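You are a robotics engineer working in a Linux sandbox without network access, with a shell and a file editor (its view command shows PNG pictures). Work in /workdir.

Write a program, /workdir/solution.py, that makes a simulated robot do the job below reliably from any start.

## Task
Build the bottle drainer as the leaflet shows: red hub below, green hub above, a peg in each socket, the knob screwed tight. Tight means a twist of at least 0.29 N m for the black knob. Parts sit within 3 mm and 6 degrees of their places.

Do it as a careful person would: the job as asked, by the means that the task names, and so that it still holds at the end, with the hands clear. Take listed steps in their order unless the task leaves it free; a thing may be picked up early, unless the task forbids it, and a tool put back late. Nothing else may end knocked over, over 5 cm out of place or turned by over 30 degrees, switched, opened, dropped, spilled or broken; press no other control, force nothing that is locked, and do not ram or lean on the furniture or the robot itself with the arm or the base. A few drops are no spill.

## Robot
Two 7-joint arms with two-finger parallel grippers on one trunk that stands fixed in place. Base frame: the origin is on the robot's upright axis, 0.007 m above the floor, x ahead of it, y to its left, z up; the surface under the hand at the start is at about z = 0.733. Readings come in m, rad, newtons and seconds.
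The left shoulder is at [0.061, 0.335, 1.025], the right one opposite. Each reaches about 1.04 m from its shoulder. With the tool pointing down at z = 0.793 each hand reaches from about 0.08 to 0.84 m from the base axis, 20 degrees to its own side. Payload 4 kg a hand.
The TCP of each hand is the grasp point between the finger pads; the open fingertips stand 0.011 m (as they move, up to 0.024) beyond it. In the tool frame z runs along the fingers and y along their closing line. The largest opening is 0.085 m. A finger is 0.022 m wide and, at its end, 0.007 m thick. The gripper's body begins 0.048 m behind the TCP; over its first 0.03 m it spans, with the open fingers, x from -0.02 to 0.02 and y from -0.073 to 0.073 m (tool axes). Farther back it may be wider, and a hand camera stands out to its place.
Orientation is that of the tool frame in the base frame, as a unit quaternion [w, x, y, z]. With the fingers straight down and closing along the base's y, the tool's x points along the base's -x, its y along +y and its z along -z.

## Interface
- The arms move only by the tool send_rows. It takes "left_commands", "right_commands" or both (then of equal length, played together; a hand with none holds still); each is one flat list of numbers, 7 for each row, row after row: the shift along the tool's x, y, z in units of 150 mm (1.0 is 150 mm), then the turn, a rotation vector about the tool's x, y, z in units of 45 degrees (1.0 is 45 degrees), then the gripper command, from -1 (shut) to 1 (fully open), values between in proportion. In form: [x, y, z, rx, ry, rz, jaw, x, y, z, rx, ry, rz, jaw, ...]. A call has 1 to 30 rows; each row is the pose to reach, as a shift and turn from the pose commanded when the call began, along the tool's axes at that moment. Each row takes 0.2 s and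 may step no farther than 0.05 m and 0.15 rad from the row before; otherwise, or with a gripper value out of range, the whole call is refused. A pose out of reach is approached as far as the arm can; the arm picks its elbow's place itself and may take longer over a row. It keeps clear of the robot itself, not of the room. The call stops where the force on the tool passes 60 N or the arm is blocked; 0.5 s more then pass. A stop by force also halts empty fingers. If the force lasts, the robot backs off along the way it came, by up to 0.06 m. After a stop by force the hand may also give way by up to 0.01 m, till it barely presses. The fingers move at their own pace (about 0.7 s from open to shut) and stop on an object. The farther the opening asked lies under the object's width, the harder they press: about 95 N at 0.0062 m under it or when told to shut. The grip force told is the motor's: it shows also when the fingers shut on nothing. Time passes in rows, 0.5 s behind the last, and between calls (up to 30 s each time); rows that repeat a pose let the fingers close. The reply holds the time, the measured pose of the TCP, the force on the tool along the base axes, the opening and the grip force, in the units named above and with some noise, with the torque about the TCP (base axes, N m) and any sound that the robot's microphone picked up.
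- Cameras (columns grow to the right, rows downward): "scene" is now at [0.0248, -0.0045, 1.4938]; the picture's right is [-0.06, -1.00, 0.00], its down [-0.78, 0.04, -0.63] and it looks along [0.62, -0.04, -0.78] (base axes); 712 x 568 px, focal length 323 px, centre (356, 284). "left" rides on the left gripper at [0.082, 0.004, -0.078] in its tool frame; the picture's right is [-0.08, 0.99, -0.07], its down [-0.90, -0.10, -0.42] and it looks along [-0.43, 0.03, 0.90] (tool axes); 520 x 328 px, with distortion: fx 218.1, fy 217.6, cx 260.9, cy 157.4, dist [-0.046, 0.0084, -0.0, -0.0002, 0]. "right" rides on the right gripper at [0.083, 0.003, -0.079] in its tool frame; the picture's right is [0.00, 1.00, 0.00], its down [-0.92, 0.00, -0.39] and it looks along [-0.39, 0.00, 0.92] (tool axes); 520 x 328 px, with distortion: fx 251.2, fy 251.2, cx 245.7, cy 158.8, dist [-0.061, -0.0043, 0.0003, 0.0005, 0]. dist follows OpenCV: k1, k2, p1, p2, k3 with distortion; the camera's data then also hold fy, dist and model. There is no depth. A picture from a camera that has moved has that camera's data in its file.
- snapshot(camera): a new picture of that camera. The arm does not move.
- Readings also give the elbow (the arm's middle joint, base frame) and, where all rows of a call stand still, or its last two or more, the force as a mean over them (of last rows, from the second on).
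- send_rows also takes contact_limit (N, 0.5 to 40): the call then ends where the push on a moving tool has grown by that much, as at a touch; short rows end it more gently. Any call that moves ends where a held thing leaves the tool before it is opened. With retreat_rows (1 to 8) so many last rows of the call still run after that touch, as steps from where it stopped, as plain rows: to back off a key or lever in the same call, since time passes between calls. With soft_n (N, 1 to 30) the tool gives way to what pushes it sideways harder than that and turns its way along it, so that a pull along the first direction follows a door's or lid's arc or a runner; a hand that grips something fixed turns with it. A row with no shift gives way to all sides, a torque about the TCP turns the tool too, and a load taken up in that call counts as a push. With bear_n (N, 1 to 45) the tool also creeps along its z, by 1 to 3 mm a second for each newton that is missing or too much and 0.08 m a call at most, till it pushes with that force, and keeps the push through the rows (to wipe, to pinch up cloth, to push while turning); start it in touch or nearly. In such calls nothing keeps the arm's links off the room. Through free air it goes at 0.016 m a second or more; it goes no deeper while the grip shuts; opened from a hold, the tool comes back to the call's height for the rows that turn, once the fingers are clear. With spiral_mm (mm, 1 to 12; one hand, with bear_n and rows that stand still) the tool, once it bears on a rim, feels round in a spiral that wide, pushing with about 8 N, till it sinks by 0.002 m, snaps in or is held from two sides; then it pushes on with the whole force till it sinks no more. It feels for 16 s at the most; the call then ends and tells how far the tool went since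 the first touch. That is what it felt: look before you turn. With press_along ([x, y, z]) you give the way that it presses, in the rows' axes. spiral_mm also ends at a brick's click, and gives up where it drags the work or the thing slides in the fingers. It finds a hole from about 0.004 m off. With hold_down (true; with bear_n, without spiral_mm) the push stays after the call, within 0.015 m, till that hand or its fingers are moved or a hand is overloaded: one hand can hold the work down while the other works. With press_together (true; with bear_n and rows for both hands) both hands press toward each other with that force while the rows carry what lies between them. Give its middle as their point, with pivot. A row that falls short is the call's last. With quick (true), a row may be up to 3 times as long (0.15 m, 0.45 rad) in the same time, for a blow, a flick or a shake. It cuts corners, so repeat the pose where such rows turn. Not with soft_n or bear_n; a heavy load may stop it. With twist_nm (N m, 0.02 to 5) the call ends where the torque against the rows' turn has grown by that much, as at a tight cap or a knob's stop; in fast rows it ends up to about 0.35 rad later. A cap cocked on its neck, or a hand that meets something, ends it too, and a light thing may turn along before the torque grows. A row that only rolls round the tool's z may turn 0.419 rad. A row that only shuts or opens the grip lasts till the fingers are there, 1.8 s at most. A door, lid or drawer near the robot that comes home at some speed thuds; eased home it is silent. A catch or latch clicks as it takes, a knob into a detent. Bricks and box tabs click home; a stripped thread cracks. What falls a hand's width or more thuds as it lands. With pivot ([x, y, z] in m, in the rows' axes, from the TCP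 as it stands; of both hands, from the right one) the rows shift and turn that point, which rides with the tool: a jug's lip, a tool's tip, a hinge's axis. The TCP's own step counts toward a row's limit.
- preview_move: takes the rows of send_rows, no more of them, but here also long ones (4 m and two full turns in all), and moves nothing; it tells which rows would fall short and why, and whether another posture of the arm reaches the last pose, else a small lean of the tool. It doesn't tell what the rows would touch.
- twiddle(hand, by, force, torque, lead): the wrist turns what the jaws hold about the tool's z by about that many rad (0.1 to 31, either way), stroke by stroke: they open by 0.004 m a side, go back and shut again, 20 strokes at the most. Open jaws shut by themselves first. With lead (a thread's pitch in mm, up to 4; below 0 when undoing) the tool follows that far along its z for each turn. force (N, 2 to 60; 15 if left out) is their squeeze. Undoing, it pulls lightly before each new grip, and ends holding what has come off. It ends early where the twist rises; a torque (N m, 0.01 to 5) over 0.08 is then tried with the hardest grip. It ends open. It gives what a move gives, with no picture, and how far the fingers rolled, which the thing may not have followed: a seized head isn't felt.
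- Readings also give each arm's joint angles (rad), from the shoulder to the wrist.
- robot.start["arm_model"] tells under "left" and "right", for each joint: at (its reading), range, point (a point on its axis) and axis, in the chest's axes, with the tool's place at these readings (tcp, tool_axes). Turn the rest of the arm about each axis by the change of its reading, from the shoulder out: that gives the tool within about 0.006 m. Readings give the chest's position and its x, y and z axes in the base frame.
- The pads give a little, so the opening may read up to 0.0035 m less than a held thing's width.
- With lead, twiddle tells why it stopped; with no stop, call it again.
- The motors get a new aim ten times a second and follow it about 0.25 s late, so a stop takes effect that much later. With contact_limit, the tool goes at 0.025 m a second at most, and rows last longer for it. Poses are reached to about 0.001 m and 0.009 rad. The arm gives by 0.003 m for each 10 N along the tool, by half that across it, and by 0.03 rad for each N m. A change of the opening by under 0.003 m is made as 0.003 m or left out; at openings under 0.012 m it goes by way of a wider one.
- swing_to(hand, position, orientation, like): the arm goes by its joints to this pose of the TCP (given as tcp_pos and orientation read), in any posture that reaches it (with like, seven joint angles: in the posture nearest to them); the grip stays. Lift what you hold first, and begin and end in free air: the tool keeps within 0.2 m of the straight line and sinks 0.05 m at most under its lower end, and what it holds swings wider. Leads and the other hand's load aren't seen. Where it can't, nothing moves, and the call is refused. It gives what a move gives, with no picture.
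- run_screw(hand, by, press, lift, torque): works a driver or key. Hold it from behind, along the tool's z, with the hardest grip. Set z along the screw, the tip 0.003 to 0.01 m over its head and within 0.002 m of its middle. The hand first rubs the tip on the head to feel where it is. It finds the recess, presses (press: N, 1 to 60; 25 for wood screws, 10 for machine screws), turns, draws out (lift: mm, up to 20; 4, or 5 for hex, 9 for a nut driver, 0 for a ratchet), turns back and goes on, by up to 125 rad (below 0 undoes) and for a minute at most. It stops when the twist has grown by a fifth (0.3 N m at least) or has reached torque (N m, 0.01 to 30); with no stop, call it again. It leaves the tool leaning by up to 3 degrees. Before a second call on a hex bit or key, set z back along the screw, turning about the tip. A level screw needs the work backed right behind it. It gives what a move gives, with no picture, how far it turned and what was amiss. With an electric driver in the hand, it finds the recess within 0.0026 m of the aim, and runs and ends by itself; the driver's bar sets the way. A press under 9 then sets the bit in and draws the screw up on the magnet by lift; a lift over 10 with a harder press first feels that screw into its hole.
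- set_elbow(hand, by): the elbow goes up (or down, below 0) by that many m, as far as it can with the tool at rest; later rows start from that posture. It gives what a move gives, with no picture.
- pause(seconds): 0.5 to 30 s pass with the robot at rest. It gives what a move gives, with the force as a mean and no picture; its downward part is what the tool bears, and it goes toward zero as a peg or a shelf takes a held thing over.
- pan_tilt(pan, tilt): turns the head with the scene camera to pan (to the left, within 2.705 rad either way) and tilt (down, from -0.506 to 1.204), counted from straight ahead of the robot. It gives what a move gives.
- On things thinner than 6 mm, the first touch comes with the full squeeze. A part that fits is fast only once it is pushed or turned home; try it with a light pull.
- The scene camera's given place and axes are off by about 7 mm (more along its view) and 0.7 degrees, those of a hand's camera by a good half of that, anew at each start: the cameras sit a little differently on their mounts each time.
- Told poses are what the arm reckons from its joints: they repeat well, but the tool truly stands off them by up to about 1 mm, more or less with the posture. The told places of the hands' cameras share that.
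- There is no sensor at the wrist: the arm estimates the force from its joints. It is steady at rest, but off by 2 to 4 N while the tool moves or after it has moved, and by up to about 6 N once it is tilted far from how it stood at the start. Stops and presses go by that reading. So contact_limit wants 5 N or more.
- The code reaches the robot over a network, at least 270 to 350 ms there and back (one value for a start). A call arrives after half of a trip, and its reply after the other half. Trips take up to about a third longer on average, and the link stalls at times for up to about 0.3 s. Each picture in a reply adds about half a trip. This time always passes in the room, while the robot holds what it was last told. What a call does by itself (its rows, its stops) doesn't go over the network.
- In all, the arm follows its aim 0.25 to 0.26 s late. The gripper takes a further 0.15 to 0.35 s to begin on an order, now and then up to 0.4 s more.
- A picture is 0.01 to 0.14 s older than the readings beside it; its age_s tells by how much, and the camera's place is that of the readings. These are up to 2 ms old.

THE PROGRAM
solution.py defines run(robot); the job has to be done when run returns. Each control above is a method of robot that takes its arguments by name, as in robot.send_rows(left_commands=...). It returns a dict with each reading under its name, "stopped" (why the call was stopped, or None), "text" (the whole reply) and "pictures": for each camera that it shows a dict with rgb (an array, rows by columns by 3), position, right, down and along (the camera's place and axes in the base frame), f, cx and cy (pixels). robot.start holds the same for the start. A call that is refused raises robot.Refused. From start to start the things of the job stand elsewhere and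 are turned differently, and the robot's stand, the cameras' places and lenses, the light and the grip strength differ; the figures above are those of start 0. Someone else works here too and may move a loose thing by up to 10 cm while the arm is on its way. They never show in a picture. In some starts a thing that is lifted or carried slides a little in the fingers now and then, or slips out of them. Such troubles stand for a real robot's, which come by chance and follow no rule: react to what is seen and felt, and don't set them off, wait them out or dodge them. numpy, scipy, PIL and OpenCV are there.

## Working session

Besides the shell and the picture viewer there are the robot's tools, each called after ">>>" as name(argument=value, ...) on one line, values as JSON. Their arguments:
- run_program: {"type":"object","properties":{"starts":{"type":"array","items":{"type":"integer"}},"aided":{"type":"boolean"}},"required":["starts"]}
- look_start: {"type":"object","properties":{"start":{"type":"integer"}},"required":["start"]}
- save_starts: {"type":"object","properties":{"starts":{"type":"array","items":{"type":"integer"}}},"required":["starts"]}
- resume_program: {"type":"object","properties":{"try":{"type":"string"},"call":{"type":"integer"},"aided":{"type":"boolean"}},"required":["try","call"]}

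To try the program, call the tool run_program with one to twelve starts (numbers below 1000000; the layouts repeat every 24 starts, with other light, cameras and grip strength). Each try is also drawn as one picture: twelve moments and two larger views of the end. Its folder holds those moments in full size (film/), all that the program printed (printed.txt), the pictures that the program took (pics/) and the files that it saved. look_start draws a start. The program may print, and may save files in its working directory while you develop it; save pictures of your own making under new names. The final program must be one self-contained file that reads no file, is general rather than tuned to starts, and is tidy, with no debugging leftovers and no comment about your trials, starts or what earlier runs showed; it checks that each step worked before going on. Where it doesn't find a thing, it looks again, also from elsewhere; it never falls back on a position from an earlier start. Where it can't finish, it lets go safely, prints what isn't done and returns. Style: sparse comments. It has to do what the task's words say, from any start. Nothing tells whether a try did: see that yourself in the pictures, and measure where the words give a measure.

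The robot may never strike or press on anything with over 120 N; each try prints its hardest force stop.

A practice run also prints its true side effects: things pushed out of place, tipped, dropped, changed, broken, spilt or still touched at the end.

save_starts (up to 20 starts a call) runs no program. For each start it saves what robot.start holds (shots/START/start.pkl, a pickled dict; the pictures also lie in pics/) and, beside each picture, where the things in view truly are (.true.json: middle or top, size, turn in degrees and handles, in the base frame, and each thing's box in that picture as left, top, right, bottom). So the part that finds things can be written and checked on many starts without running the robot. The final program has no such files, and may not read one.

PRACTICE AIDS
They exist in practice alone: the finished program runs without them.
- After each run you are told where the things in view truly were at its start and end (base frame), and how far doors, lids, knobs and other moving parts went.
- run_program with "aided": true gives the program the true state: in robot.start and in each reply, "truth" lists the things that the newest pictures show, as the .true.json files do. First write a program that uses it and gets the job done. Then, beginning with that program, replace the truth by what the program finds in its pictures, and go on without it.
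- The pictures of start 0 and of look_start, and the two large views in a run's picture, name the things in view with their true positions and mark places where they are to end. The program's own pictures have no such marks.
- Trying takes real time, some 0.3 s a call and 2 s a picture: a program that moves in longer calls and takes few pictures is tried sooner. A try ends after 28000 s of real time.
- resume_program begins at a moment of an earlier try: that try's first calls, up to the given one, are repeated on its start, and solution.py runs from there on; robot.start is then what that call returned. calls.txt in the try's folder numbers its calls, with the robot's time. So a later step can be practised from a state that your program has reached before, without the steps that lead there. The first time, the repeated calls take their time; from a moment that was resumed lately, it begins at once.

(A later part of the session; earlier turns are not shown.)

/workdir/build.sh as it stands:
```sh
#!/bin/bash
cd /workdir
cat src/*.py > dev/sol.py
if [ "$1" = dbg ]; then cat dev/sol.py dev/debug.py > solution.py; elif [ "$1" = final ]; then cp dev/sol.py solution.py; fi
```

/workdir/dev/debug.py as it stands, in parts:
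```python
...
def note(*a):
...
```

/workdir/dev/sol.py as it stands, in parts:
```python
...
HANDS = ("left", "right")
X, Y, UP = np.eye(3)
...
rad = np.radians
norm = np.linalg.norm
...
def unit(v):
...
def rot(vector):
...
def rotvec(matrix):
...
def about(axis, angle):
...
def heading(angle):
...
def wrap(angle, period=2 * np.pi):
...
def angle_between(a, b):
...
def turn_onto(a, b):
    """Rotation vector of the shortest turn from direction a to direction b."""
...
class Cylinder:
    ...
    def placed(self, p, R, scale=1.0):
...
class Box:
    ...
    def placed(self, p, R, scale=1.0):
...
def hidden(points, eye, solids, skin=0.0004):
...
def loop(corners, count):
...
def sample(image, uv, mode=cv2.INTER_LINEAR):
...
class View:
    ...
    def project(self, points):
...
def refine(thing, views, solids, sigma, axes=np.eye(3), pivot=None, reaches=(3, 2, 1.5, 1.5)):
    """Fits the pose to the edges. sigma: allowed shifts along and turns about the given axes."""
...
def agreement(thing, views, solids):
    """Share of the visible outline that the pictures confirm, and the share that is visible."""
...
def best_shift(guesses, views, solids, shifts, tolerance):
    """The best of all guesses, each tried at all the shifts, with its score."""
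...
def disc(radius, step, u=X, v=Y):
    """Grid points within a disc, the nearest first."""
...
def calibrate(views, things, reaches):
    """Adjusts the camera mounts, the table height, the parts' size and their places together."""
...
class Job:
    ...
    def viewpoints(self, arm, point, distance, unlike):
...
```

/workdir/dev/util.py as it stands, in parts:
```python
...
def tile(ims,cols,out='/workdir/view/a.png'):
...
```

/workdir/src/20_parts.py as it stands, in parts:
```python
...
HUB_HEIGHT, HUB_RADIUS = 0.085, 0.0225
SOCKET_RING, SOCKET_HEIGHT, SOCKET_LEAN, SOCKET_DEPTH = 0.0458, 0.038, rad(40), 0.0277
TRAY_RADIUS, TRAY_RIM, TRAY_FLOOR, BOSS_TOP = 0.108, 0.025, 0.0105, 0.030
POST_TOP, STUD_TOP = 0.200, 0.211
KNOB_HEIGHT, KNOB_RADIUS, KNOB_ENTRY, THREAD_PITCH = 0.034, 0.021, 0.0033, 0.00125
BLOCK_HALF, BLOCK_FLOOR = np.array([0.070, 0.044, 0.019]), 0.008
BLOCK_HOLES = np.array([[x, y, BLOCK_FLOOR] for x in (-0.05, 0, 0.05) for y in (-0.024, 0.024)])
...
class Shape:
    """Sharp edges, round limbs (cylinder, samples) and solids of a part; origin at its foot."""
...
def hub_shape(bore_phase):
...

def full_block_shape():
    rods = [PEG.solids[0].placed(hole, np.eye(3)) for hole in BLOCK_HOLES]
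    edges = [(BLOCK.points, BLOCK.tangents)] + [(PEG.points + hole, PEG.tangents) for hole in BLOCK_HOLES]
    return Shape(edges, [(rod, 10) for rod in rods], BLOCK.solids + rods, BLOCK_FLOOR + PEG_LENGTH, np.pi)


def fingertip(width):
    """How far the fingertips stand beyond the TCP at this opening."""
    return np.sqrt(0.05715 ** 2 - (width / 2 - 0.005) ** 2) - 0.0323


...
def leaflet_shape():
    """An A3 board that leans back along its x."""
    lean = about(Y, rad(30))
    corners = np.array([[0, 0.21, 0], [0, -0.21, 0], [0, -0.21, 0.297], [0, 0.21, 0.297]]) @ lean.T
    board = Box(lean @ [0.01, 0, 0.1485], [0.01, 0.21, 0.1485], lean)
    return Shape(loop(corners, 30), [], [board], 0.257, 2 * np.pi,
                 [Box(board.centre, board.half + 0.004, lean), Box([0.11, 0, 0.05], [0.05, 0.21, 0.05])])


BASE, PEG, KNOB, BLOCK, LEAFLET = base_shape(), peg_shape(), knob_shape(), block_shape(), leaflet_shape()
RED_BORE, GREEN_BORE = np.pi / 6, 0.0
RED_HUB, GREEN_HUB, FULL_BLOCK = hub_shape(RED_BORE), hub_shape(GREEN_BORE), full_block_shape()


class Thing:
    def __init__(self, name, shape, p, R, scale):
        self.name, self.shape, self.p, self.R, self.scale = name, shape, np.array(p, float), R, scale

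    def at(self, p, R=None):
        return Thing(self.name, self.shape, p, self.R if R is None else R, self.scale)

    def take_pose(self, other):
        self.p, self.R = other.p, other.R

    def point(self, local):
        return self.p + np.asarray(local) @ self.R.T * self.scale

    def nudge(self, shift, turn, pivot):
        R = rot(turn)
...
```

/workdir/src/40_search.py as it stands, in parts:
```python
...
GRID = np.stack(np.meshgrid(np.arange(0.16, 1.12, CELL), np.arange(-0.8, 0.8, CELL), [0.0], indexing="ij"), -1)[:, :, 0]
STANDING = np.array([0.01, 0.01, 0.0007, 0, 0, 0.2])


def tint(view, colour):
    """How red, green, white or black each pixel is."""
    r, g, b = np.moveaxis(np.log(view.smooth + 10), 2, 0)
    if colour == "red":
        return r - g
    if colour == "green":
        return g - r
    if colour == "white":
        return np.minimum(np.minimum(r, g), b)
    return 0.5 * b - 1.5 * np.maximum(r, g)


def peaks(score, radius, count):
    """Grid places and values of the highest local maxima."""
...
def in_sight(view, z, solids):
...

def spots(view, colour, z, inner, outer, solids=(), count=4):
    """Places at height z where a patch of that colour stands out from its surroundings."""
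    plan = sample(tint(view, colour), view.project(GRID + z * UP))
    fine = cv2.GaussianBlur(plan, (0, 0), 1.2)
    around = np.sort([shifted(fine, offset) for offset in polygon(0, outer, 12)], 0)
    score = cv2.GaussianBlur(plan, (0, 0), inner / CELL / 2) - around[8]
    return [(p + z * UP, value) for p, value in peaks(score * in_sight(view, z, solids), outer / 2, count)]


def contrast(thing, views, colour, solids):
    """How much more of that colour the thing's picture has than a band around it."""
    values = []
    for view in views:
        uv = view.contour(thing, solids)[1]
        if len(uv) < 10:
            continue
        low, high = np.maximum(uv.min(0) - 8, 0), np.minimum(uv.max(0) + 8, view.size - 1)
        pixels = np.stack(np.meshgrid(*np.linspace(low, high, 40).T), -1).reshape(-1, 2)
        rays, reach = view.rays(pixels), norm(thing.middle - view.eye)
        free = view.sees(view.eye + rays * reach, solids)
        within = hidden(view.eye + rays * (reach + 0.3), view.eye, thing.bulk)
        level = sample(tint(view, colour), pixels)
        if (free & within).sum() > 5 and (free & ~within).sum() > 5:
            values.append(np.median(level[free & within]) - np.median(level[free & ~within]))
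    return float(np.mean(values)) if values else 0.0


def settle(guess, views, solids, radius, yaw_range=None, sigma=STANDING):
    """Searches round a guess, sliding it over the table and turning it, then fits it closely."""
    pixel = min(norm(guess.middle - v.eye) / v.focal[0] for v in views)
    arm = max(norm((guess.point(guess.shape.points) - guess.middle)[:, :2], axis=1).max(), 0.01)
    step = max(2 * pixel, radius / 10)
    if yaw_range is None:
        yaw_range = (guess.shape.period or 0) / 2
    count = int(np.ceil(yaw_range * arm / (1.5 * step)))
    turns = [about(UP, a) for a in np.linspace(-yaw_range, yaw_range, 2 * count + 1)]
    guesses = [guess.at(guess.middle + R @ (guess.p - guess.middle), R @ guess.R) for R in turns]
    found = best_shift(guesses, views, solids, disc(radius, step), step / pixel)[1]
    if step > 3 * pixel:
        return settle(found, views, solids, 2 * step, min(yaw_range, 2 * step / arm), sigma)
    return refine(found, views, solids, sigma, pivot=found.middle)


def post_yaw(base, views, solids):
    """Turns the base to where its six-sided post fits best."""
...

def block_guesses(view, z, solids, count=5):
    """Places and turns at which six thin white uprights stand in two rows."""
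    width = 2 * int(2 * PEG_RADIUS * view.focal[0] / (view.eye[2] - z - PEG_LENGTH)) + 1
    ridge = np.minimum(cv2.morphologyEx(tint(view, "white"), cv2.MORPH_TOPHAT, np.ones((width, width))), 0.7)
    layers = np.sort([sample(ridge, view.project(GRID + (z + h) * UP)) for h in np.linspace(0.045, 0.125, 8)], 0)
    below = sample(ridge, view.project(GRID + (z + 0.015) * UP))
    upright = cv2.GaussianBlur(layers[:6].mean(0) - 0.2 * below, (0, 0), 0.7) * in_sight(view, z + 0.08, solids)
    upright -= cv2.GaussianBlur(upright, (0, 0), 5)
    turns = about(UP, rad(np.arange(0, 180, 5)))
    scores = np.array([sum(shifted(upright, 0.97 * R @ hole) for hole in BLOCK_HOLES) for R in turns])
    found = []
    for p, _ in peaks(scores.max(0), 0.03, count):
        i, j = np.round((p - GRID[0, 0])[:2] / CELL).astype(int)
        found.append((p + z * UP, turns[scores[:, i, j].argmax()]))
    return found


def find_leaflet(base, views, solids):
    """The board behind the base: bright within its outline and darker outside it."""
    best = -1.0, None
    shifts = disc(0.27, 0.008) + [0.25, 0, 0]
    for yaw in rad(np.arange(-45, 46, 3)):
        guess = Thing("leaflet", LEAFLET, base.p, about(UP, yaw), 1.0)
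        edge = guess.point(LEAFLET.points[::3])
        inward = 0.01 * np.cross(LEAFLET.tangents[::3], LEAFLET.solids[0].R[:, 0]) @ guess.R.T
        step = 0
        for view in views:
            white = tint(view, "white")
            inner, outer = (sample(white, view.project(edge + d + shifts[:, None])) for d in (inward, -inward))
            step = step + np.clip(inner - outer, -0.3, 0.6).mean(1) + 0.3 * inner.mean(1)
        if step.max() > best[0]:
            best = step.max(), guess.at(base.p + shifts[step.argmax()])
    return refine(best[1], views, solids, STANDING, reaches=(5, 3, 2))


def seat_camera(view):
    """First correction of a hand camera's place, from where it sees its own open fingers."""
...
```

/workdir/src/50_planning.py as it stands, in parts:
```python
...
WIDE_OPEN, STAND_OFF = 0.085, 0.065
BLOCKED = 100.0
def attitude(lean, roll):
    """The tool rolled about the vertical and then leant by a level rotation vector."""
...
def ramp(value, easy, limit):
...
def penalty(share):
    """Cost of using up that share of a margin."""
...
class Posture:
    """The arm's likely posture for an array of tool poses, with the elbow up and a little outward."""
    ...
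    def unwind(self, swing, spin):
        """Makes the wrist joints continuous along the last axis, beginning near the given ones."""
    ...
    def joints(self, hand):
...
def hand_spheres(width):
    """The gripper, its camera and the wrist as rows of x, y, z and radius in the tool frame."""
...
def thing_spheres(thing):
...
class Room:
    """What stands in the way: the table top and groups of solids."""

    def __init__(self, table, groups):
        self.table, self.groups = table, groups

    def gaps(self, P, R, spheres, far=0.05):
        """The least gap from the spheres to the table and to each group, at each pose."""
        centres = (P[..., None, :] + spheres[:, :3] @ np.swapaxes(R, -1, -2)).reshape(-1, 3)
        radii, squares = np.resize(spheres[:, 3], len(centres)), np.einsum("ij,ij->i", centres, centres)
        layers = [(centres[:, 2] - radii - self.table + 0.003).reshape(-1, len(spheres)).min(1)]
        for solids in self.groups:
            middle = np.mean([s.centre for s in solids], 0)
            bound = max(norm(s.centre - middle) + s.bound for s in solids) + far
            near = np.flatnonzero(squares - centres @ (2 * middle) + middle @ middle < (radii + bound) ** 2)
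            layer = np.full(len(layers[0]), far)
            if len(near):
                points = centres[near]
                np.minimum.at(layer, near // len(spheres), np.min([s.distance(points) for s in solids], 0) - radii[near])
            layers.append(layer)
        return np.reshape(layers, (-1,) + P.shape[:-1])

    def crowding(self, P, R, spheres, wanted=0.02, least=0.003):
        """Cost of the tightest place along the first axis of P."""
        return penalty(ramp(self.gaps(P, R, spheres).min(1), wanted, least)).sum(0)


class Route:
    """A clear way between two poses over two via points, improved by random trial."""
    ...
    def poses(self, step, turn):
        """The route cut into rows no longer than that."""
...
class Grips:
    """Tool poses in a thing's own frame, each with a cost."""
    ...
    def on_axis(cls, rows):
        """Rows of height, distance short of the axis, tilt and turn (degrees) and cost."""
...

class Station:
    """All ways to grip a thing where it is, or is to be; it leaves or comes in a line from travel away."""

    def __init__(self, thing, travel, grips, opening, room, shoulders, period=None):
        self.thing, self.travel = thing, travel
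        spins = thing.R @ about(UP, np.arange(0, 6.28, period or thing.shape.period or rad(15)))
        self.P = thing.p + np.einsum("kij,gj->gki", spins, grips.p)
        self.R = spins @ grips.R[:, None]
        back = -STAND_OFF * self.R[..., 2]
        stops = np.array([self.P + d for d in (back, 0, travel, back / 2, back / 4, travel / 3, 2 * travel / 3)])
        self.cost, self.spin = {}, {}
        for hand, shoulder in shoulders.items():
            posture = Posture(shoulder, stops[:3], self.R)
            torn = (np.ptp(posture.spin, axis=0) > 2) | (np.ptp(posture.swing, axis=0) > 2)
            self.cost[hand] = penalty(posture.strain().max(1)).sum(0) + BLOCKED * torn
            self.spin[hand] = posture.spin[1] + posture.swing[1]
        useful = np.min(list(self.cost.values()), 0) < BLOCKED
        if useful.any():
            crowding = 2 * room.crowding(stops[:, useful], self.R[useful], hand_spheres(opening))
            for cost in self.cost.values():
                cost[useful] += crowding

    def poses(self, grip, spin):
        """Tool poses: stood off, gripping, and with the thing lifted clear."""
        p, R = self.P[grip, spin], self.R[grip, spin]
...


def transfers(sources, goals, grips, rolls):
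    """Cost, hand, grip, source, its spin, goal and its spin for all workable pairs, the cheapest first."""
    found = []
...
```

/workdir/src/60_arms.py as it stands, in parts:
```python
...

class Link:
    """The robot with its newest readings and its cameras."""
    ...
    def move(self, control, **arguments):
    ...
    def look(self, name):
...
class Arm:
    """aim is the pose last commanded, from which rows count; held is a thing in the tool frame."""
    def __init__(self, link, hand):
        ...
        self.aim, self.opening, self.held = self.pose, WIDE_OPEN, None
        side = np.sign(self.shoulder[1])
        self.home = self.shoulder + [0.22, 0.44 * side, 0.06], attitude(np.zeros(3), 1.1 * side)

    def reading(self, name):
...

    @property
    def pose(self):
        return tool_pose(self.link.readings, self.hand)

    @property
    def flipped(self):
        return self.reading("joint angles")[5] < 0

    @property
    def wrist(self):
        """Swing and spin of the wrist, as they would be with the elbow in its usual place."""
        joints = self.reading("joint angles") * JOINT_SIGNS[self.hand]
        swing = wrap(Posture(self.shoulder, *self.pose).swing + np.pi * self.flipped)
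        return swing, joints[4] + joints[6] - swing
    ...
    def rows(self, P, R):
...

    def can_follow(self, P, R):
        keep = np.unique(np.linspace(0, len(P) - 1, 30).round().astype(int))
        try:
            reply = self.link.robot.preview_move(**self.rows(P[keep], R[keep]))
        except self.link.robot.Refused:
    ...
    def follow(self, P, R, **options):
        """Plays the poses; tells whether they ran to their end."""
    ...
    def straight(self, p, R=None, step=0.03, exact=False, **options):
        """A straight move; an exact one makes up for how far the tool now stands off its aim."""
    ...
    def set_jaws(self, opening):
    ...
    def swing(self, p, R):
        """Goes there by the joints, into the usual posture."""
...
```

```bash
cd /workdir && python - <<'E'
import re
def sub(f,a,b):
    s=open(f).read(); assert s.count(a)==1,(f,a,s.count(a)); open(f,'w').write(s.replace(a,b))
f='src/20_parts.py'
s=open(f).read()
i=s.index('def full_block_shape'); j=s.index('def fingertip'); s=s[:i]+s[j:]
s=s.replace("RED_HUB, GREEN_HUB, FULL_BLOCK = hub_shape(RED_BORE), hub_shape(GREEN_BORE), full_block_shape()","RED_HUB, GREEN_HUB = hub_shape(RED_BORE), hub_shape(GREEN_BORE)")
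s=s.replace('''class Thing:
    def __init__(self, name, shape, p, R, scale):
        self.name, self.shape, self.p, self.R, self.scale = name, shape, np.array(p, float), R, scale
''','''class Thing:
    """A shape at a pose; seat is the place on another thing where it sits, if any."""

    def __init__(self, name, shape, p, R, scale):
        self.name, self.shape, self.p, self.R, self.scale = name, shape, np.array(p, float), R, scale
        self.seat = None
''')
s=s.replace('''    def take_pose(self, other):''','''    def placed(self, p, R):
        return self.at(p + R @ self.p, R @ self.R)

    def seen_from(self, p, R):
        return self.at((self.p - p) @ R, R.T @ self.R)

    def take_pose(self, other):''')
s=s.replace('''    @property
    def axis(self):''','''    @property
    def root(self):
        return self if self.seat is None else self.seat.host.root

    @property
    def axis(self):''')
s=s.rstrip()+'''


class Seat:
    """A place on a host; a part goes in along its z by depth, in any turn that is a multiple of period."""

    def __init__(self, host, p, R, depth, period=None):
        self.host, self.p, self.R, self.depth, self.period = host, p, R, depth * host.scale, period

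    def holding(self, thing):
        return thing.at(self.host.point(self.p), self.host.R @ self.R)


def group(parts):
    """The parts as one rigid thing, in the frame of the first."""
    first, edges, limbs, solids = parts[0], [], [], []
    if len(parts) == 1:
        return first
    for part in parts:
        p, R = (part.p - first.p) @ first.R / first.scale, first.R.T @ part.R
        edges.append((p + part.shape.points @ R.T, part.shape.tangents @ R.T))
        limbs += [(limb.placed(p, R), count) for limb, count in part.shape.limbs]
        solids += [solid.placed(p, R) for solid in part.shape.solids]
    return Thing(first.name, Shape(edges, limbs, solids, first.shape.height, first.shape.period),
                 first.p, first.R, first.scale)


'''
s=s.replace('''[Box(board.centre, board.half + 0.004, lean), Box([0.11, 0, 0.05], [0.05, 0.21, 0.05])])''','''[Box(board.centre, board.half + 0.004, lean), prop, wall])''')
s=s.replace('''    return Shape(loop(corners, 30), [], [board], 0.257, 2 * np.pi,
''','''    prop, wall = Box([0.11, 0, 0.05], [0.05, 0.21, 0.05]), Box([0.33, 0, 0.5], [0.1, 0.6, 0.5])
    return Shape(loop(corners, 30), [], [board], 0.257, 2 * np.pi,
''').replace('"""An A3 board that leans back along its x."""','"""An A3 board that leans back along its x, before the wall."""')
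open(f,'w').write(s)

f='src/40_search.py'
s=open(f).read()
i=s.index('def contrast'); j=s.index('def settle'); s=s[:i]+s[j:]
s=s.replace('''

def tint(''','''# colour, height at which it shows, radius of the patch, radius of its surroundings
LOOKS = {"base": ("red", 0.02, 0.09, 0.135), "red hub": ("red", 0.04, 0.035, 0.075),
         "green hub": ("green", 0.04, 0.035, 0.075), "knob": ("black", 0.02, 0.02, 0.04)}


def tint(''',1)
s=s.replace('''def find_leaflet(''','''def sightings(model, view, table, solids):
    """Where the model may stand on the table in one picture, with scores, the best first."""
    if model.name == "block":
        guesses = [(settle(model.at(p, R @ about(UP, turn)), [view], solids, 0.012, 0.1), 0.5)
                   for p, R in block_guesses(view, table, solids, 8) for turn in (0, np.pi)]
    else:
        colour, height, inner, outer = LOOKS[model.name]
        guesses = [(settle(model.at(p - height * UP, np.eye(3)), [view], solids, 0.02), value)
                   for p, value in spots(view, colour, table + height, inner, outer, solids, 8)]
    scored = [(agreement(thing, [view], solids)[0] + min(value, 0.3) - 0.3, thing) for thing, value in guesses]
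    return sorted(scored, key=lambda pair: -pair[0])


def search(model, views, table, solids):
    """The sighting that all the pictures together confirm best, with its score."""
    best = 0.0, None
    for view in views:
        for first_score, thing in sightings(model, view, table, solids)[:4]:
            if first_score > 0.45:
                thing = settle(thing, views, solids, 0.008, 0.15)
                best = max(best, (agreement(thing, views, solids)[0], thing), key=lambda pair: pair[0])
        if best[0] > SURE:
            break
    return best


def clutter(view, table, solids):
    """Cylinders over small things on the table that are not parts of the job."""
    plan = (70 * np.log(sample(view.smooth, view.project(GRID + (table + 0.02) * UP)) / 10 + 1)).astype(np.uint8)
    odd = norm(plan.astype(np.float32) - cv2.medianBlur(plan, 41), axis=2) > 30
    free = cv2.erode(in_sight(view, table + 0.02, solids).astype(np.uint8), np.ones((9, 9)))
    score = cv2.GaussianBlur((odd * free).astype(np.float32), (0, 0), 3) - 0.6
    return [Cylinder(p + table * UP, p + (table + 0.1) * UP, 0.045) for p, _ in peaks(score, 0.025, 30)]


def find_leaflet(''')
s=s.replace('''STANDING = np''','''SURE, LIKELY = 0.7, 0.55
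STANDING = np''')
s=s.replace("def block_guesses(view, z, solids, count=5):","def block_guesses(view, z, solids, count):").replace("solids=(), count=4):","solids, count):")
open(f,'w').write(s)

f='src/50_planning.py'
sub(f,'''    """What stands in the way: the table top and groups of solids."""

    def __init__(self, table, groups):
        self.table, self.groups = table, groups
''','''    """What stands in the way: the table top, the known things and clutter of uncertain size."""

    def __init__(self, table, things, clutter):
        self.table, self.groups = table, [thing.bulk for thing in things] + [[solid] for solid in clutter]
        self.caps = np.array([np.inf] * (1 + len(things)) + [1.0] * len(clutter))[:, None]
''')
sub(f,"return penalty(ramp(self.gaps(P, R, spheres).min(1), wanted, least)).sum(0)","return np.minimum(penalty(ramp(self.gaps(P, R, spheres).min(1), wanted, least)), self.caps).sum(0)")
sub(f,"spheres, far=0.05):","spheres, far=0.06):")
sub(f,'''class Station:''','''def grips_for(thing):
    """The grips that suit a part, and the opening with which to come to it."""
    top = thing.shape.height * thing.scale
    if thing.shape is PEG:
        return Grips.on_axis([(top - 0.02, 0, tilt, 0, ((tilt - 12) / 50) ** 2 + 0.4 * (tilt < -35))
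                              for tilt in range(-70, 71, 10)]), 0.03
    if thing.shape is KNOB:
        return Grips.on_axis([(top - 0.008, 0.011, tilt, 22.5, (tilt / 25) ** 2) for tilt in range(-50, 51, 10)]), 0.065
    return Grips.on_axis([(top - 0.018 - abs(tilt) / 25000, 0.006, tilt, turn, ((tilt - 20) / 70) ** 2 + 0.5 * (tilt < 0))
                          for tilt in (-55, -48, -20, 0, 15, 30, 42, 48, 55) for turn in range(0, 60, 12)]), 0.072


class Station:''')
sub(f,'''def transfers(''','''def viewpoints(arm, room, solids, point, distance, unlike):
    """Tool poses from which the hand's camera sees the point, in another way than the given views do."""
    leans, rolls = disc(rad(45), rad(15)), rad(np.arange(0, 360, 20))
    R = attitude(np.repeat(leans, len(rolls), 0), np.tile(rolls, len(leans)))
    sight = R @ arm.camera.axes @ unit([0, -0.15, 1])
    P = point - distance * sight - R @ arm.camera.eye
    posture = Posture(arm.shoulder, P, R)
    cost = 2 * penalty(posture.strain()).sum(0) + penalty(ramp(room.gaps(P, R, arm.spheres), 0.06, 0.035)).sum(0)
    cost += 0.3 * norm(P - arm.aim[0], axis=1) + 0.05 * np.abs(posture.swing + posture.spin - sum(arm.wrist))
    cost += ramp(angle_between(sight, -UP), rad(40), rad(65)) ** 2 + 3 * hidden(point - distance * sight, point, solids)
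    for view in unlike:
        cost += np.exp(-(angle_between(sight, unit(point - view.eye)) / 0.6) ** 2)
        cost += np.exp(-angle_between(R[:, :, 1], view.R[:, 0]) ** 2)
    return [(cost[i], arm, (P[i], R[i])) for i in np.argsort(cost)[:40:5] if cost[i] < BLOCKED]


def transfers(''')

f='src/60_arms.py'
sub(f,'''        side = np.sign(self.shoulder[1])
        self.home = self.shoulder + [0.22, 0.44 * side, 0.06], attitude(np.zeros(3), 1.1 * side)
''','')
sub(f,'''    @property
    def flipped(self):
        return self.reading("joint angles")[5] < 0
''','''    @property
    def home(self):
        """A pose off to the arm's own side, out of the scene camera's way."""
        bearing = 1.1 * np.sign(self.shoulder[1])
        roll = bearing + np.pi - np.clip(sum(self.wrist), -1.8, 1.8)
        return self.shoulder + 0.49 * heading(bearing) + 0.06 * UP, attitude(np.zeros(3), roll)

    @property
    def load(self):
        return self.held.placed(*self.pose)
''')
sub(f,"np.pi * self.flipped)","np.pi * (joints[5] < 0))")
E
cat > src/70_job.py <<'E'
# ---------------------------------------------------------------- keeping track of the table

class Snag(Exception):
    """A step didn't work out."""


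class Bench:
    """The robot, what it knows of the things before it, and how it moves and looks among them."""

    def __init__(self, robot):
        self.link = Link(robot)
        self.arms = [Arm(self.link, hand) for hand in HANDS]
        self.shoulders = {arm: arm.shoulder for arm in self.arms}
        self.rng = np.random.default_rng(0)
        self.table, self.things, self.parts = 0.74, [], {}
        self.clutter = [Box([0.8, 0, self.table], [0.55, 1.0, 0.15])]

    def room(self, *excluded):
        return Room(self.table, [t for t in self.things if t not in excluded], self.clutter)

    def solids(self, *excluded):
        things = self.things + [arm.load for arm in self.arms if arm.held not in (None, *excluded)]
        return [solid for thing in things if thing not in excluded for solid in thing.solids]

    def family(self, thing):
        return [thing] + [t for child in self.things if child.seat and child.seat.host is thing
                          for t in self.family(child)]

    def shift(self, thing, found):
        """Gives the thing a new pose and takes along all that sits on it."""
        for part in reversed(self.family(thing)):
            part.take_pose(part.seen_from(thing.p, thing.R).placed(found.p, found.R))

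    def route(self, arm, goal):
        return Route(self.room(), arm.spheres, arm.shoulder, arm.wrist, arm.aim, goal, self.rng)

    def travel(self, arm, goal, onward=()):
        """Goes to the goal if there is a clear way to it and the arm can go on from there."""
        route = self.route(arm, goal)
        P, R = route.poses(0.04, 0.14)
        if not route.clear or not arm.can_follow([*zip(P, R)], onward):
            return False
        return arm.follow(P, R)

    def park(self, arm):
        for _ in range(3):
            if norm(arm.pose[0] - arm.home[0]) < 0.02:
                break
            if not self.travel(arm, arm.home):
                route = self.route(arm, (arm.home[0], arm.home[1]))
                if route.clear:
                    arm.follow(*route.poses(0.03, 0.1))
        if min(arm.reading("joint angles")[[1, 5]]) < 0:
            arm.swing(*arm.home)

    def make_way(self, working=None):
        for arm in self.arms:
            if arm is not working:
                self.park(arm)

    def look_at(self, point, distance, unlike=(), arms=None, through=()):
        options = [option for arm in arms or self.arms
                   for option in viewpoints(arm, self.room(), self.solids(*through), point, distance, unlike)]
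        for _, arm, pose in sorted(options, key=lambda option: option[0]):
            self.make_way(arm)
            if self.travel(arm, pose):
                return self.link.look(arm.hand)
        raise Snag("no hand gets to a place to look from")

    def find_base(self):
        pan, tilt = self.link.readings["head pan, tilt"]
        for turn in (0, 0.35, -0.35):
            if turn:
                self.link.move("pan_tilt", pan=pan + turn, tilt=tilt)
            scene = self.link.look("scene")
            for p, _ in spots(scene, "red", self.table + 0.02, 0.09, 0.135, [], 3):
                guess = Thing("base", BASE, p - 0.02 * UP, np.eye(3), 0.97)
                base = settle(guess, [scene], [], 0.02, 0, STANDING * [1, 1, 10, 1, 1, 1])
                if agreement(base, [scene], [])[0] > 0.45:
                    return scene, base
        raise Snag("the base isn't to be seen")

    def survey(self):
        """Finds the base, calibrates the cameras on it, then finds the other things."""
        start = self.link.readings
        for hand in HANDS:
            seat_camera(View(self.link.cameras[hand], start["pictures"][hand], start))
        self.make_way()
        scene, rough = self.find_base()
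        self.things, views = [rough, find_leaflet(rough, [scene], rough.solids)], []
        for arm in self.arms:
            own, beside = [], rough.p + [0, 0.09 * np.sign(arm.shoulder[1]), 0.06]
            for point, distance in [(beside, 0.34)] * 3 + [(rough.p + 0.13 * UP, 0.2)]:
                own.append(self.look_at(point, distance, own, [arm], [rough]))
            views += own

        guesses = [Thing("base", BASE, [*rough.p[:2], self.table + rise], np.eye(3), scale)
                   for rise in np.linspace(-0.018, 0.018, 7) for scale in (0.92, 0.97, 1.02)]
        base = best_shift(guesses, views, [], disc(0.045, 0.004), 3)[1]
        calibrate(views, [base], (6, 5, 4, 3))
        base = post_yaw(base, views, [])
        sights = [unit(thing.point(TRAY_RIM * UP) - scene.eye) for thing in (rough, base)]
        scene.camera.fix[3:] += turn_onto(*sights) @ scene.R
        views.insert(0, scene)
        calibrate(views, [base], (3, 2, 1.5))
        if min(agreement(base, [view], [])[0] for view in views[1:]) < LIKELY:
            raise Snag("the pictures of the base don't agree")

        self.table, self.parts = base.p[2], {"base": base}
        self.things = [base, find_leaflet(base, [scene], base.solids)]
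        found, missing = {base: base}, []
        for name, shape in [("block", BLOCK), ("block", BLOCK), ("red hub", RED_HUB), ("green hub", GREEN_HUB),
                            ("knob", KNOB)]:
            parts = new_family(Thing(name, shape, base.p, np.eye(3), base.scale))
            self.parts[name] = parts[0]
            score, whole = search(group(parts), views, self.table, self.solids())
            if score > LIKELY:
                self.things += parts
                self.shift(parts[0], whole)
                found[parts[0]] = whole
            else:
                missing.append(parts)
        calibrate(views, list(found.values()), (3, 2, 1.5, 1.5))
        for thing, whole in found.items():
            self.shift(thing, whole)
            for part in self.family(thing):
                part.scale = base.scale
        self.table = base.p[2]
        self.things[1].take_pose(refine(self.things[1], views, self.solids(self.things[1]), STANDING, reaches=(5, 3, 2)))
        self.clutter = clutter(scene, self.table, [solid for thing in self.things for solid in thing.bulk])
        for parts in missing:
            raise Snag("missing " + parts[0].name)

    def track(self, thing, views):
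        """Fits a thing, with all that it stands with, to new pictures; tells whether it is about where it was."""
        parts = self.family(thing.root)
        whole, solids = group(parts), self.solids(*parts)
        fit = refine(whole, views, solids, SETTLED)
        score = agreement(fit, views, solids)[0]
        if score < SURE:
            moved = settle(whole, views, solids, 0.02, rad(10))
            score, fit = max((score + 0.05, fit), (agreement(moved, views, solids)[0], moved), key=lambda pair: pair[0])
        if score > LIKELY:
            self.shift(parts[0], fit)
        return score > LIKELY


def new_family(thing):
    """The thing, and the pegs that a block comes with."""
    parts = [thing]
    for hole in BLOCK_HOLES if thing.shape is BLOCK else []:
        seat = Seat(thing, hole, np.eye(3), 2 * BLOCK_HALF[2] - BLOCK_FLOOR)
        parts.append(seat.holding(Thing("peg", PEG, thing.p, thing.R, thing.scale)))
        parts[-1].seat = seat
    return parts


# ---------------------------------------------------------------- the job

HOVER = 0.022
SETTLED = np.array([0.0015, 0.0015, 0.0003, 0, 0, 0.02])


class Job(Bench):
    def pick(self, things, seats):
        """Takes the part and the grip that suit the seat which is hardest to serve. Gives the arm, part and seat."""
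        grips, opening = grips_for(things[0])
        sources = [Station(t, (HOVER + (t.seat.depth if t.seat else 0.015)) * UP, grips, opening, self.room(t),
                           self.shoulders) for t in things]
        rolls = {arm: sum(arm.wrist) for arm in self.arms}
        choices = [(transfers(sources, [self.station(seat, things[0], grips)], grips, rolls), seat) for seat in seats]
        options, seat = max(choices, key=lambda choice: choice[0][0][0] if choice[0] else -1)
        for _, arm, grip, source, first, goal, second in options[:25]:
            thing, (before, at, lifted), (_, home, above) = source.thing, source.poses(grip, first), goal.poses(grip, second)
            self.make_way(arm)
            arm.set_jaws(opening)
            posture = Posture(arm.shoulder, *lifted)
            spheres = np.vstack([arm.spheres, thing_spheres(thing.seen_from(*at))])
            carry = Route(self.room(thing), spheres, arm.shoulder, (posture.swing, posture.spin), lifted, above, self.rng)
            if carry.clear and self.travel(arm, before, [at, lifted, *thin([*zip(*carry.poses(0.04, 0.14))], 12), home]):
                self.grasp(arm, thing, thing.seen_from(*at), source.travel)
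                return arm, thing, seat
        raise Snag(f"no way found to bring the {things[0].name} to its place")

    def station(self, seat, thing, grips):
        goal = seat.holding(thing)
        return Station(goal, (seat.depth + HOVER) * goal.axis, grips, grips_for(thing)[1], self.room(), self.shoulders,
                       seat.period or rad(15))

    def grasp(self, arm, thing, in_hand, lift):
        planned = thing.at(thing.p)
        views = [self.link.look(arm.hand)]
        if not self.track(thing, views) or norm(thing.p - planned.p) > 0.006:
            raise Snag(f"the {thing.name} isn't where it was")
        R = thing.R @ in_hand.R.T
        p = thing.p - R @ in_hand.p
        arm.straight(p - (STAND_OFF - 0.01) * R[:, 2], R, exact=True)
        if not arm.straight(p, R, 0.01, exact=True, contact_limit=8):
            raise Snag(f"the hand met something on its way to the {thing.name}")
        views.append(self.link.look(arm.hand))
        if not self.track(thing, views):
            raise Snag(f"the {thing.name} isn't between the fingers")
        arm.set_jaws(0.0)
        arm.held = squeezed(thing.seen_from(*arm.pose))
        self.things.remove(thing)
        thing.seat = None
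        self.check_grip(arm)
        arm.straight(arm.aim[0] + lift, step=0.012)
        self.check_grip(arm)
        self.check_hold(arm, self.link.look(arm.hand))

    def check_grip(self, arm):
        if arm.reading("width") < 0.006:
            raise Snag(f"the {arm.held.name} has slipped from the fingers")

    def check_hold(self, arm, view):
        """Measures how the part sits in the fingers now."""
        solids, (p, R) = self.solids(arm.held), view.tool
        fit = refine(arm.held.placed(p, R), [view], solids, [0.001, 0.0003, 0.001, 0.006, 0.01, 0.006], R, p)
        arm.held = fit.seen_from(p, R)

    def bring(self, arm, seat):
        station = self.station(seat, arm.held, Grips.holding(arm.held))
        cost = station.cost[arm][0] + 0.08 * np.abs(station.spin[arm][0] - sum(arm.wrist))
        for spin in np.argsort(cost):
            _, home, above = station.poses(0, spin)
            if cost[spin] < BLOCKED and self.travel(arm, above, [home]):
                return
            self.check_grip(arm)
        raise Snag(f"the {arm.held.name} can't be brought to its place in this grip")

    def line_up(self, arm, seat, height):
        """The tool pose that has the held part in line with the seat, that high over its end."""
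        goal, load = seat.holding(arm.held), arm.load
        turn = rot(turn_onto(load.axis, goal.axis))
        if seat.period:
            turn = about(goal.axis, wrap(rotvec(goal.R @ (turn @ load.R).T) @ goal.axis, seat.period)) @ turn
        R = turn @ arm.pose[1]
        return goal.p + height * goal.axis - R @ arm.held.p, R

    def height(self, arm, seat):
        goal = seat.holding(arm.held)
        return (arm.load.p - goal.p) @ goal.axis

    def sight(self, arm, seat):
        view = self.link.look(arm.hand)
        self.check_grip(arm)
        self.check_hold(arm, view)
        if not self.track(seat.host, [view]):
            raise Snag(f"the {seat.host.root.name} isn't where it was")
        if seat.host.seat:
            self.adjust(seat.host, [view], [0.0003, 0.0003, 0.0003, 0.002, 0.002, 0.03])

    def adjust(self, thing, views, sigma):
        self.shift(thing, refine(thing, views, self.solids(thing), sigma, thing.R))

    def insert(self, arm, seat):
        self.bring(arm, seat)
        for attempt in range(3):
            self.sight(arm, seat)
            arm.straight(*self.line_up(arm, seat, seat.depth + 0.008), 0.01, exact=True)
            arm.straight(*self.line_up(arm, seat, seat.depth + 0.004), 0.01, exact=True)
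            last = np.inf
            while self.height(arm, seat) < last - 0.001:
                last = self.height(arm, seat)
                arm.straight(*self.line_up(arm, seat, -0.006), 0.01, exact=True, contact_limit=8)
                self.check_grip(arm)
                if self.height(arm, seat) < 0.002:
                    return
            arm.straight(*self.line_up(arm, seat, seat.depth + HOVER), 0.015, exact=True)
        raise Snag(f"the {arm.held.name} doesn't go in")

    def release(self, arm, thing, seat):
        thing.take_pose(seat.holding(thing))
        arm.set_jaws(grips_for(thing)[1])
        arm.held, thing.seat = None, seat
        self.things.append(thing)
        arm.straight(arm.aim[0] - STAND_OFF * arm.aim[1][:, 2], step=0.015)
        view = self.link.look(arm.hand)
        if thing.shape is PEG:
            thing.nudge(0, rad(2.5) * thing.R[:, 1], thing.point(0.014 * UP))
            self.adjust(thing, [view], [0.0004, 0.0004, 0.001, 0.02, 0.01, 0])
        else:
            self.adjust(thing, [view], [0.0015, 0.0015, 0.002, 0.002, 0.002, 0.05])
        self.track(thing, [view])
        if agreement(thing, [view], self.solids(thing))[0] < LIKELY:
            print(f"the {thing.name} isn't in its place")

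    def install(self, things, seats):
        arm, thing, seat = self.pick(things, seats)
        self.insert(arm, seat)
        if thing.shape is KNOB:
            self.screw(arm)
            seat = Seat(seat.host, POST_TOP * UP, seat.host.R.T @ arm.load.R, 0)
        self.release(arm, thing, seat)
        return seat

    def circling(self, arm, pose, angles):
        """The pose turned clockwise about the knob's axis by each of the angles."""
        (p, R), turns = pose, about(UP, -angles)
        centre = arm.held.placed(p, R).p
        return centre + turns @ (p - centre), turns @ R

    def free_turn(self, arm, way):
        """How far the hand can go round the knob, clockwise (1) or back (-1)."""
        angles = rad(np.arange(0, 330, 5))
        P, R = self.circling(arm, arm.pose, way * angles)
        posture = Posture(arm.shoulder, P, R)
        posture.unwind(*arm.wrist)
        strain = posture.strain()
        gaps = self.room().gaps(P, R, hand_spheres(0.06))
        free = np.all(strain < np.maximum(strain[:, :1] + 0.01, 0.9), 0) & np.all(gaps > np.minimum(gaps[:, :1] - 0.001, 0.004), 0)
        return angles[np.cumprod(free).sum() - 1]

    def twist(self, arm, angle, step, press):
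        """Turns the knob while bearing down on it; gives the turn made and whether the twist ended it."""
        made = 0.0
        for part in np.array_split(np.arange(int(angle / step) + 1), int(angle / step) // 20 + 1):
            before = arm.pose[1]
            angles = np.append([0, 0], np.arange(1, len(part) + 1) * angle / (int(angle / step) + 1))
            ended = not arm.follow(*self.circling(arm, arm.aim, angles), bear_n=press, twist_nm=0.55,
                                   press_along=(-UP @ arm.aim[1]).tolist())
            made -= rotvec(arm.pose[1] @ before.T)[2]
            if ended:
                break
        return made, any(word in (self.link.readings["stopped"] or "") for word in ("twist", "torque"))

    def screw(self, arm):
        turned, start, seated = 0.0, arm.load.p[2], self.parts["base"].point(POST_TOP * UP)[2]
        for _ in range(40):
            made, stiff = self.twist(arm, self.free_turn(arm, 1), 0.14 if turned < 26 else 0.07, 10 if turned < 20 else 25)
            turned += made
            print("turned", round(turned, 1), stiff, round(arm.load.p[2] - seated, 4))
            if stiff:
                print(self.twist(arm, 0.3, 0.03, 25))
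                return
            p, R = arm.pose
            p = p + (max(start - THREAD_PITCH * turned / (2 * np.pi), seated) - arm.load.p[2]) * UP
            arm.set_jaws(0.06)
            back = self.free_turn(arm, -1) // (np.pi / 4) * (np.pi / 4)
            arm.follow(*self.circling(arm, (p, R), np.linspace(0, -back, int(back / 0.14) + 2)))
            arm.straight(*self.circling(arm, (p, R), -back), exact=True)
            arm.set_jaws(0.0)
            self.link.look(arm.hand)

    def build(self):
        self.survey()
        base = self.parts["base"]
        for name, level, bore in (("red hub", BOSS_TOP, RED_BORE), ("green hub", BOSS_TOP + HUB_HEIGHT, GREEN_BORE)):
            hub = self.parts[name]
            self.install([hub], [Seat(base, level * UP, about(UP, -bore), STUD_TOP - level, np.pi / 3)])
            sockets = [Seat(hub, mouth - SOCKET_DEPTH * R[:, 2], R, SOCKET_DEPTH) for mouth, R in map(socket, range(6))]
            while sockets:
                sockets.remove(self.install([t for t in self.things if t.shape is PEG and t.root is not base], sockets))
        self.install([self.parts["knob"]], [Seat(base, (STUD_TOP - KNOB_ENTRY) * UP, np.eye(3), KNOB_ENTRY)])
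        self.make_way()


def squeezed(held):
    """Where the closing pads put a part, in the tool frame."""
    held = held.at(held.p)
    pinch = held.p - (held.p @ held.axis) * held.axis
    held.nudge(-pinch[1] * Y, turn_onto(held.axis, unit(held.axis * [1, 0, 1])), pinch)
    return held


def run(robot):
    Job(robot).build()
E
python - <<'E'
def sub(f,a,b):
    s=open(f).read(); assert s.count(a)==1,(f,a,s.count(a)); open(f,'w').write(s.replace(a,b))
f='/workdir/src/60_arms.py'
sub(f,'''    def can_follow(self, P, R):
        keep = np.unique(np.linspace(0, len(P) - 1, 30).round().astype(int))
        try:
            reply = self.link.robot.preview_move(**self.rows(P[keep], R[keep]))''','''    def can_follow(self, poses, onward=()):
        P, R = map(np.array, zip(*thin(poses, 30 - len(onward)), *onward))
        try:
            reply = self.link.robot.preview_move(**self.rows(P, R))''')
sub(f,'''class Link:''','''def thin(poses, count):
    """At most count of the poses, the last among them."""
    return poses[::-1][::-(-len(poses) // count)][::-1]


class Link:''')
E
cat >> dev/debug.py <<'E'

_NAMES = {'base': ('drainer base', 30), 'red hub': ('red hub', 0), 'green hub': ('green hub', 30), 'knob': ('black knob', 0), 'peg': ('white peg', 0)}
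def _err(t):
    T = [x for x in (_SPY.truth or []) if x['name'] == _NAMES.get(t.name, [0])[0]]
    if not T: return '%s at %s tilt %.1f' % (t.name, np.round(t.middle, 4), np.degrees(angle_between(t.axis, UP)))
    x = min(T, key=lambda x: norm(x['centre'] - t.middle)); s = '%s err %s tilt %.1f/%s' % (t.name, np.round(1e3 * (t.middle - x['centre']), 1), np.degrees(angle_between(t.axis, UP)), x['tilt'])
    if t.shape.period: s += ' dyaw %.1f' % np.degrees(wrap(np.arctan2(t.R[1, 0], t.R[0, 0]) - rad(x['yaw'] + _NAMES[t.name][1]), t.shape.period))
    return s
def _hook(cls, name, after, before=lambda *a, **k: None):
    if not hasattr(cls, name): return
    f = getattr(cls, name)
    def g(*a, **k):
        b = before(*a, **k); r = f(*a, **k); after(r, b, *a, **k); return r
    setattr(cls, name, g)
def _d(a, b): return 'd %s r %s' % (np.round(1e3 * (a.p - b.p), 1), np.round(np.degrees(rotvec(a.R @ b.R.T)), 1))
def _ag(t, v, s): return 'ag %.2f vis %.2f' % agreement(t, v, s)
_hook(Bench, 'track', lambda r, b, s, t, v, *a: note('TRACK', t.root.name, r, _ag(group(s.family(t.root)), v, s.solids(*s.family(t.root))), _d(t.root, b), '|', _err(t)), lambda s, t, v, *a: t.root.at(t.root.p))
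_hook(Job, 'adjust', lambda r, b, s, t, v, *a: note('ADJUST', _ag(t, v, s.solids(t)), _d(t, b), '|', _err(t)), lambda s, t, v, *a: t.at(t.p))
_hook(Job, 'check_hold', lambda r, b, s, arm, v: note('HOLD phi %.0f' % np.degrees(np.arctan2(-arm.held.axis[0], -arm.held.axis[2])), _ag(arm.load, [v], s.solids(arm.held)), _d(arm.held, b), '|', _err(arm.load)), lambda s, arm, v: arm.held)
_hook(Job, 'insert', lambda r, b, s, arm, seat: note('INSERTED', arm.held.name, 'h %.1f' % (1e3 * s.height(arm, seat))))
_hook(Job, 'grasp', lambda *a: None, lambda s, arm, t, *a: note('GRASP', t.name, arm.hand))
_hook(Bench, 'route', lambda r, *a: r.clear or note('ROUTE blocked', round(r.cost, 1)))
_hook(Bench, 'survey', lambda r, b, s: [note('SURVEY', _err(t)) for t in s.things if t.name in ('base', 'red hub', 'green hub', 'knob')] + [note('CLUTTER', [np.round(c.centre[:2], 2).tolist() for c in s.clutter])])
_search = search
def search(m, *a):
    r = _search(m, *a); note('SEARCH', m.name, '%.2f' % r[0], r[1] and _err(r[1])); return r
_hook(Snag, '__init__', lambda r, b, s, *a: note('SNAG', a[0]))
E
./build.sh dbg; python -c "import solution"
```

```text
(no output)
```

>>> run_program(starts=[17], aided=true)

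```text
start 17: the program ran to its end; ended at 162 s after 80 calls; force stops 0; side effects: none; picture: runs/011_start17/film.png
truly, at the start (base frame, m): drainer base middle [0.622, 0.108, 0.842], turned -149.0 degrees; white peg middle [0.483, 0.368, 0.808], turned -62.0 degrees; white peg middle [0.53, 0.379, 0.808], turned -160.0 degrees; white peg middle [0.577, 0.39, 0.808], turned 92.0 degrees; white peg middle [0.493, 0.324, 0.808], turned 129.0 degrees; white peg middle [0.54, 0.334, 0.808], turned 126.0 degrees; white peg middle [0.587, 0.345, 0.808], turned -30.0 degrees; red hub middle [0.455, -0.111, 0.781], turned -92.0 degrees; white peg middle [0.672, -0.027, 0.808], turned -29.0 degrees; white peg middle [0.72, -0.033, 0.808], turned 167.0 degrees; white peg middle [0.767, -0.039, 0.808], turned -80.0 degrees; white peg middle [0.667, -0.073, 0.808], turned 165.0 degrees; white peg middle [0.714, -0.079, 0.808], turned 62.0 degrees; white peg middle [0.762, -0.084, 0.808], turned 131.0 degrees; green hub middle [0.425, 0.041, 0.781], turned -49.0 degrees; black knob middle [0.596, -0.211, 0.757], turned -165.0 degrees
truly, at the end (base frame, m): drainer base middle [0.623, 0.108, 0.842], turned -149.0 degrees; white peg middle [0.483, 0.368, 0.808], turned -62.0 degrees; white peg middle [0.53, 0.379, 0.808], turned -160.0 degrees; white peg middle [0.577, 0.39, 0.808], turned 92.0 degrees; white peg middle [0.493, 0.324, 0.808], turned 129.0 degrees; white peg middle [0.54, 0.334, 0.808], turned 126.0 degrees; white peg middle [0.587, 0.345, 0.808], turned -30.0 degrees; red hub middle [0.622, 0.108, 0.81], turned 91.0 degrees; white peg middle [0.681, 0.076, 0.829], turned 14.0 degrees; white peg middle [0.72, -0.033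, 0.808], turned 166.0 degrees; white peg middle [0.767, -0.039, 0.808], turned -80.0 degrees; white peg middle [0.667, -0.073, 0.808], turned 165.0 degrees; white peg middle [0.714, -0.079, 0.808], turned 62.0 degrees; white peg middle [0.762, -0.085, 0.808], turned 131.0 degrees; green hub middle [0.425, 0.041, 0.781], turned -49.0 degrees; black knob middle [0.596, -0.211, 0.757], turned -165.0 degrees
r t in self.things if t.shape is PEG and t.root is not base], sockets))
                   ~~~~~~~~~~~~^^^^^^^^^^^^^^^^^^^^^^^^^^^^^^^^^^^^^^^^^^^^^^^^^^^^^^^^^^^^^^^^^^^^^^^^^^^^
  File "solution.py", line 1415, in install
    arm, thing, seat = self.pick(things, seats)
                       ~~~~~~~~~^^^^^^^^^^^^^^^
  File "solution.py", line 1306, in pick
    self.grasp(arm, thing, thing.seen_from(*at), source.travel)
    ~~~~~~~~~~^^^^^^^^^^^^^^^^^^^^^^^^^^^^^^^^^^^^^^^^^^^^^^^^^
  File "solution.py", line 1547, in g
    b = before(*a, **k); r = f(*a, **k); after(r, b, *a, **k); return r
                             ~^^^^^^^^^
  File "solution.py", line 1332, in grasp
    self.check_grip(arm)
    ~~~~~~~~~~~~~~~^^^^^
  File "solution.py", line 1339, in check_grip
    raise Snag(f"the {arm.held.name} has slipped from the fingers")
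<run_path>.Snag: the peg has slipped from the fingers

calls 81 real 104 cpu 10
```

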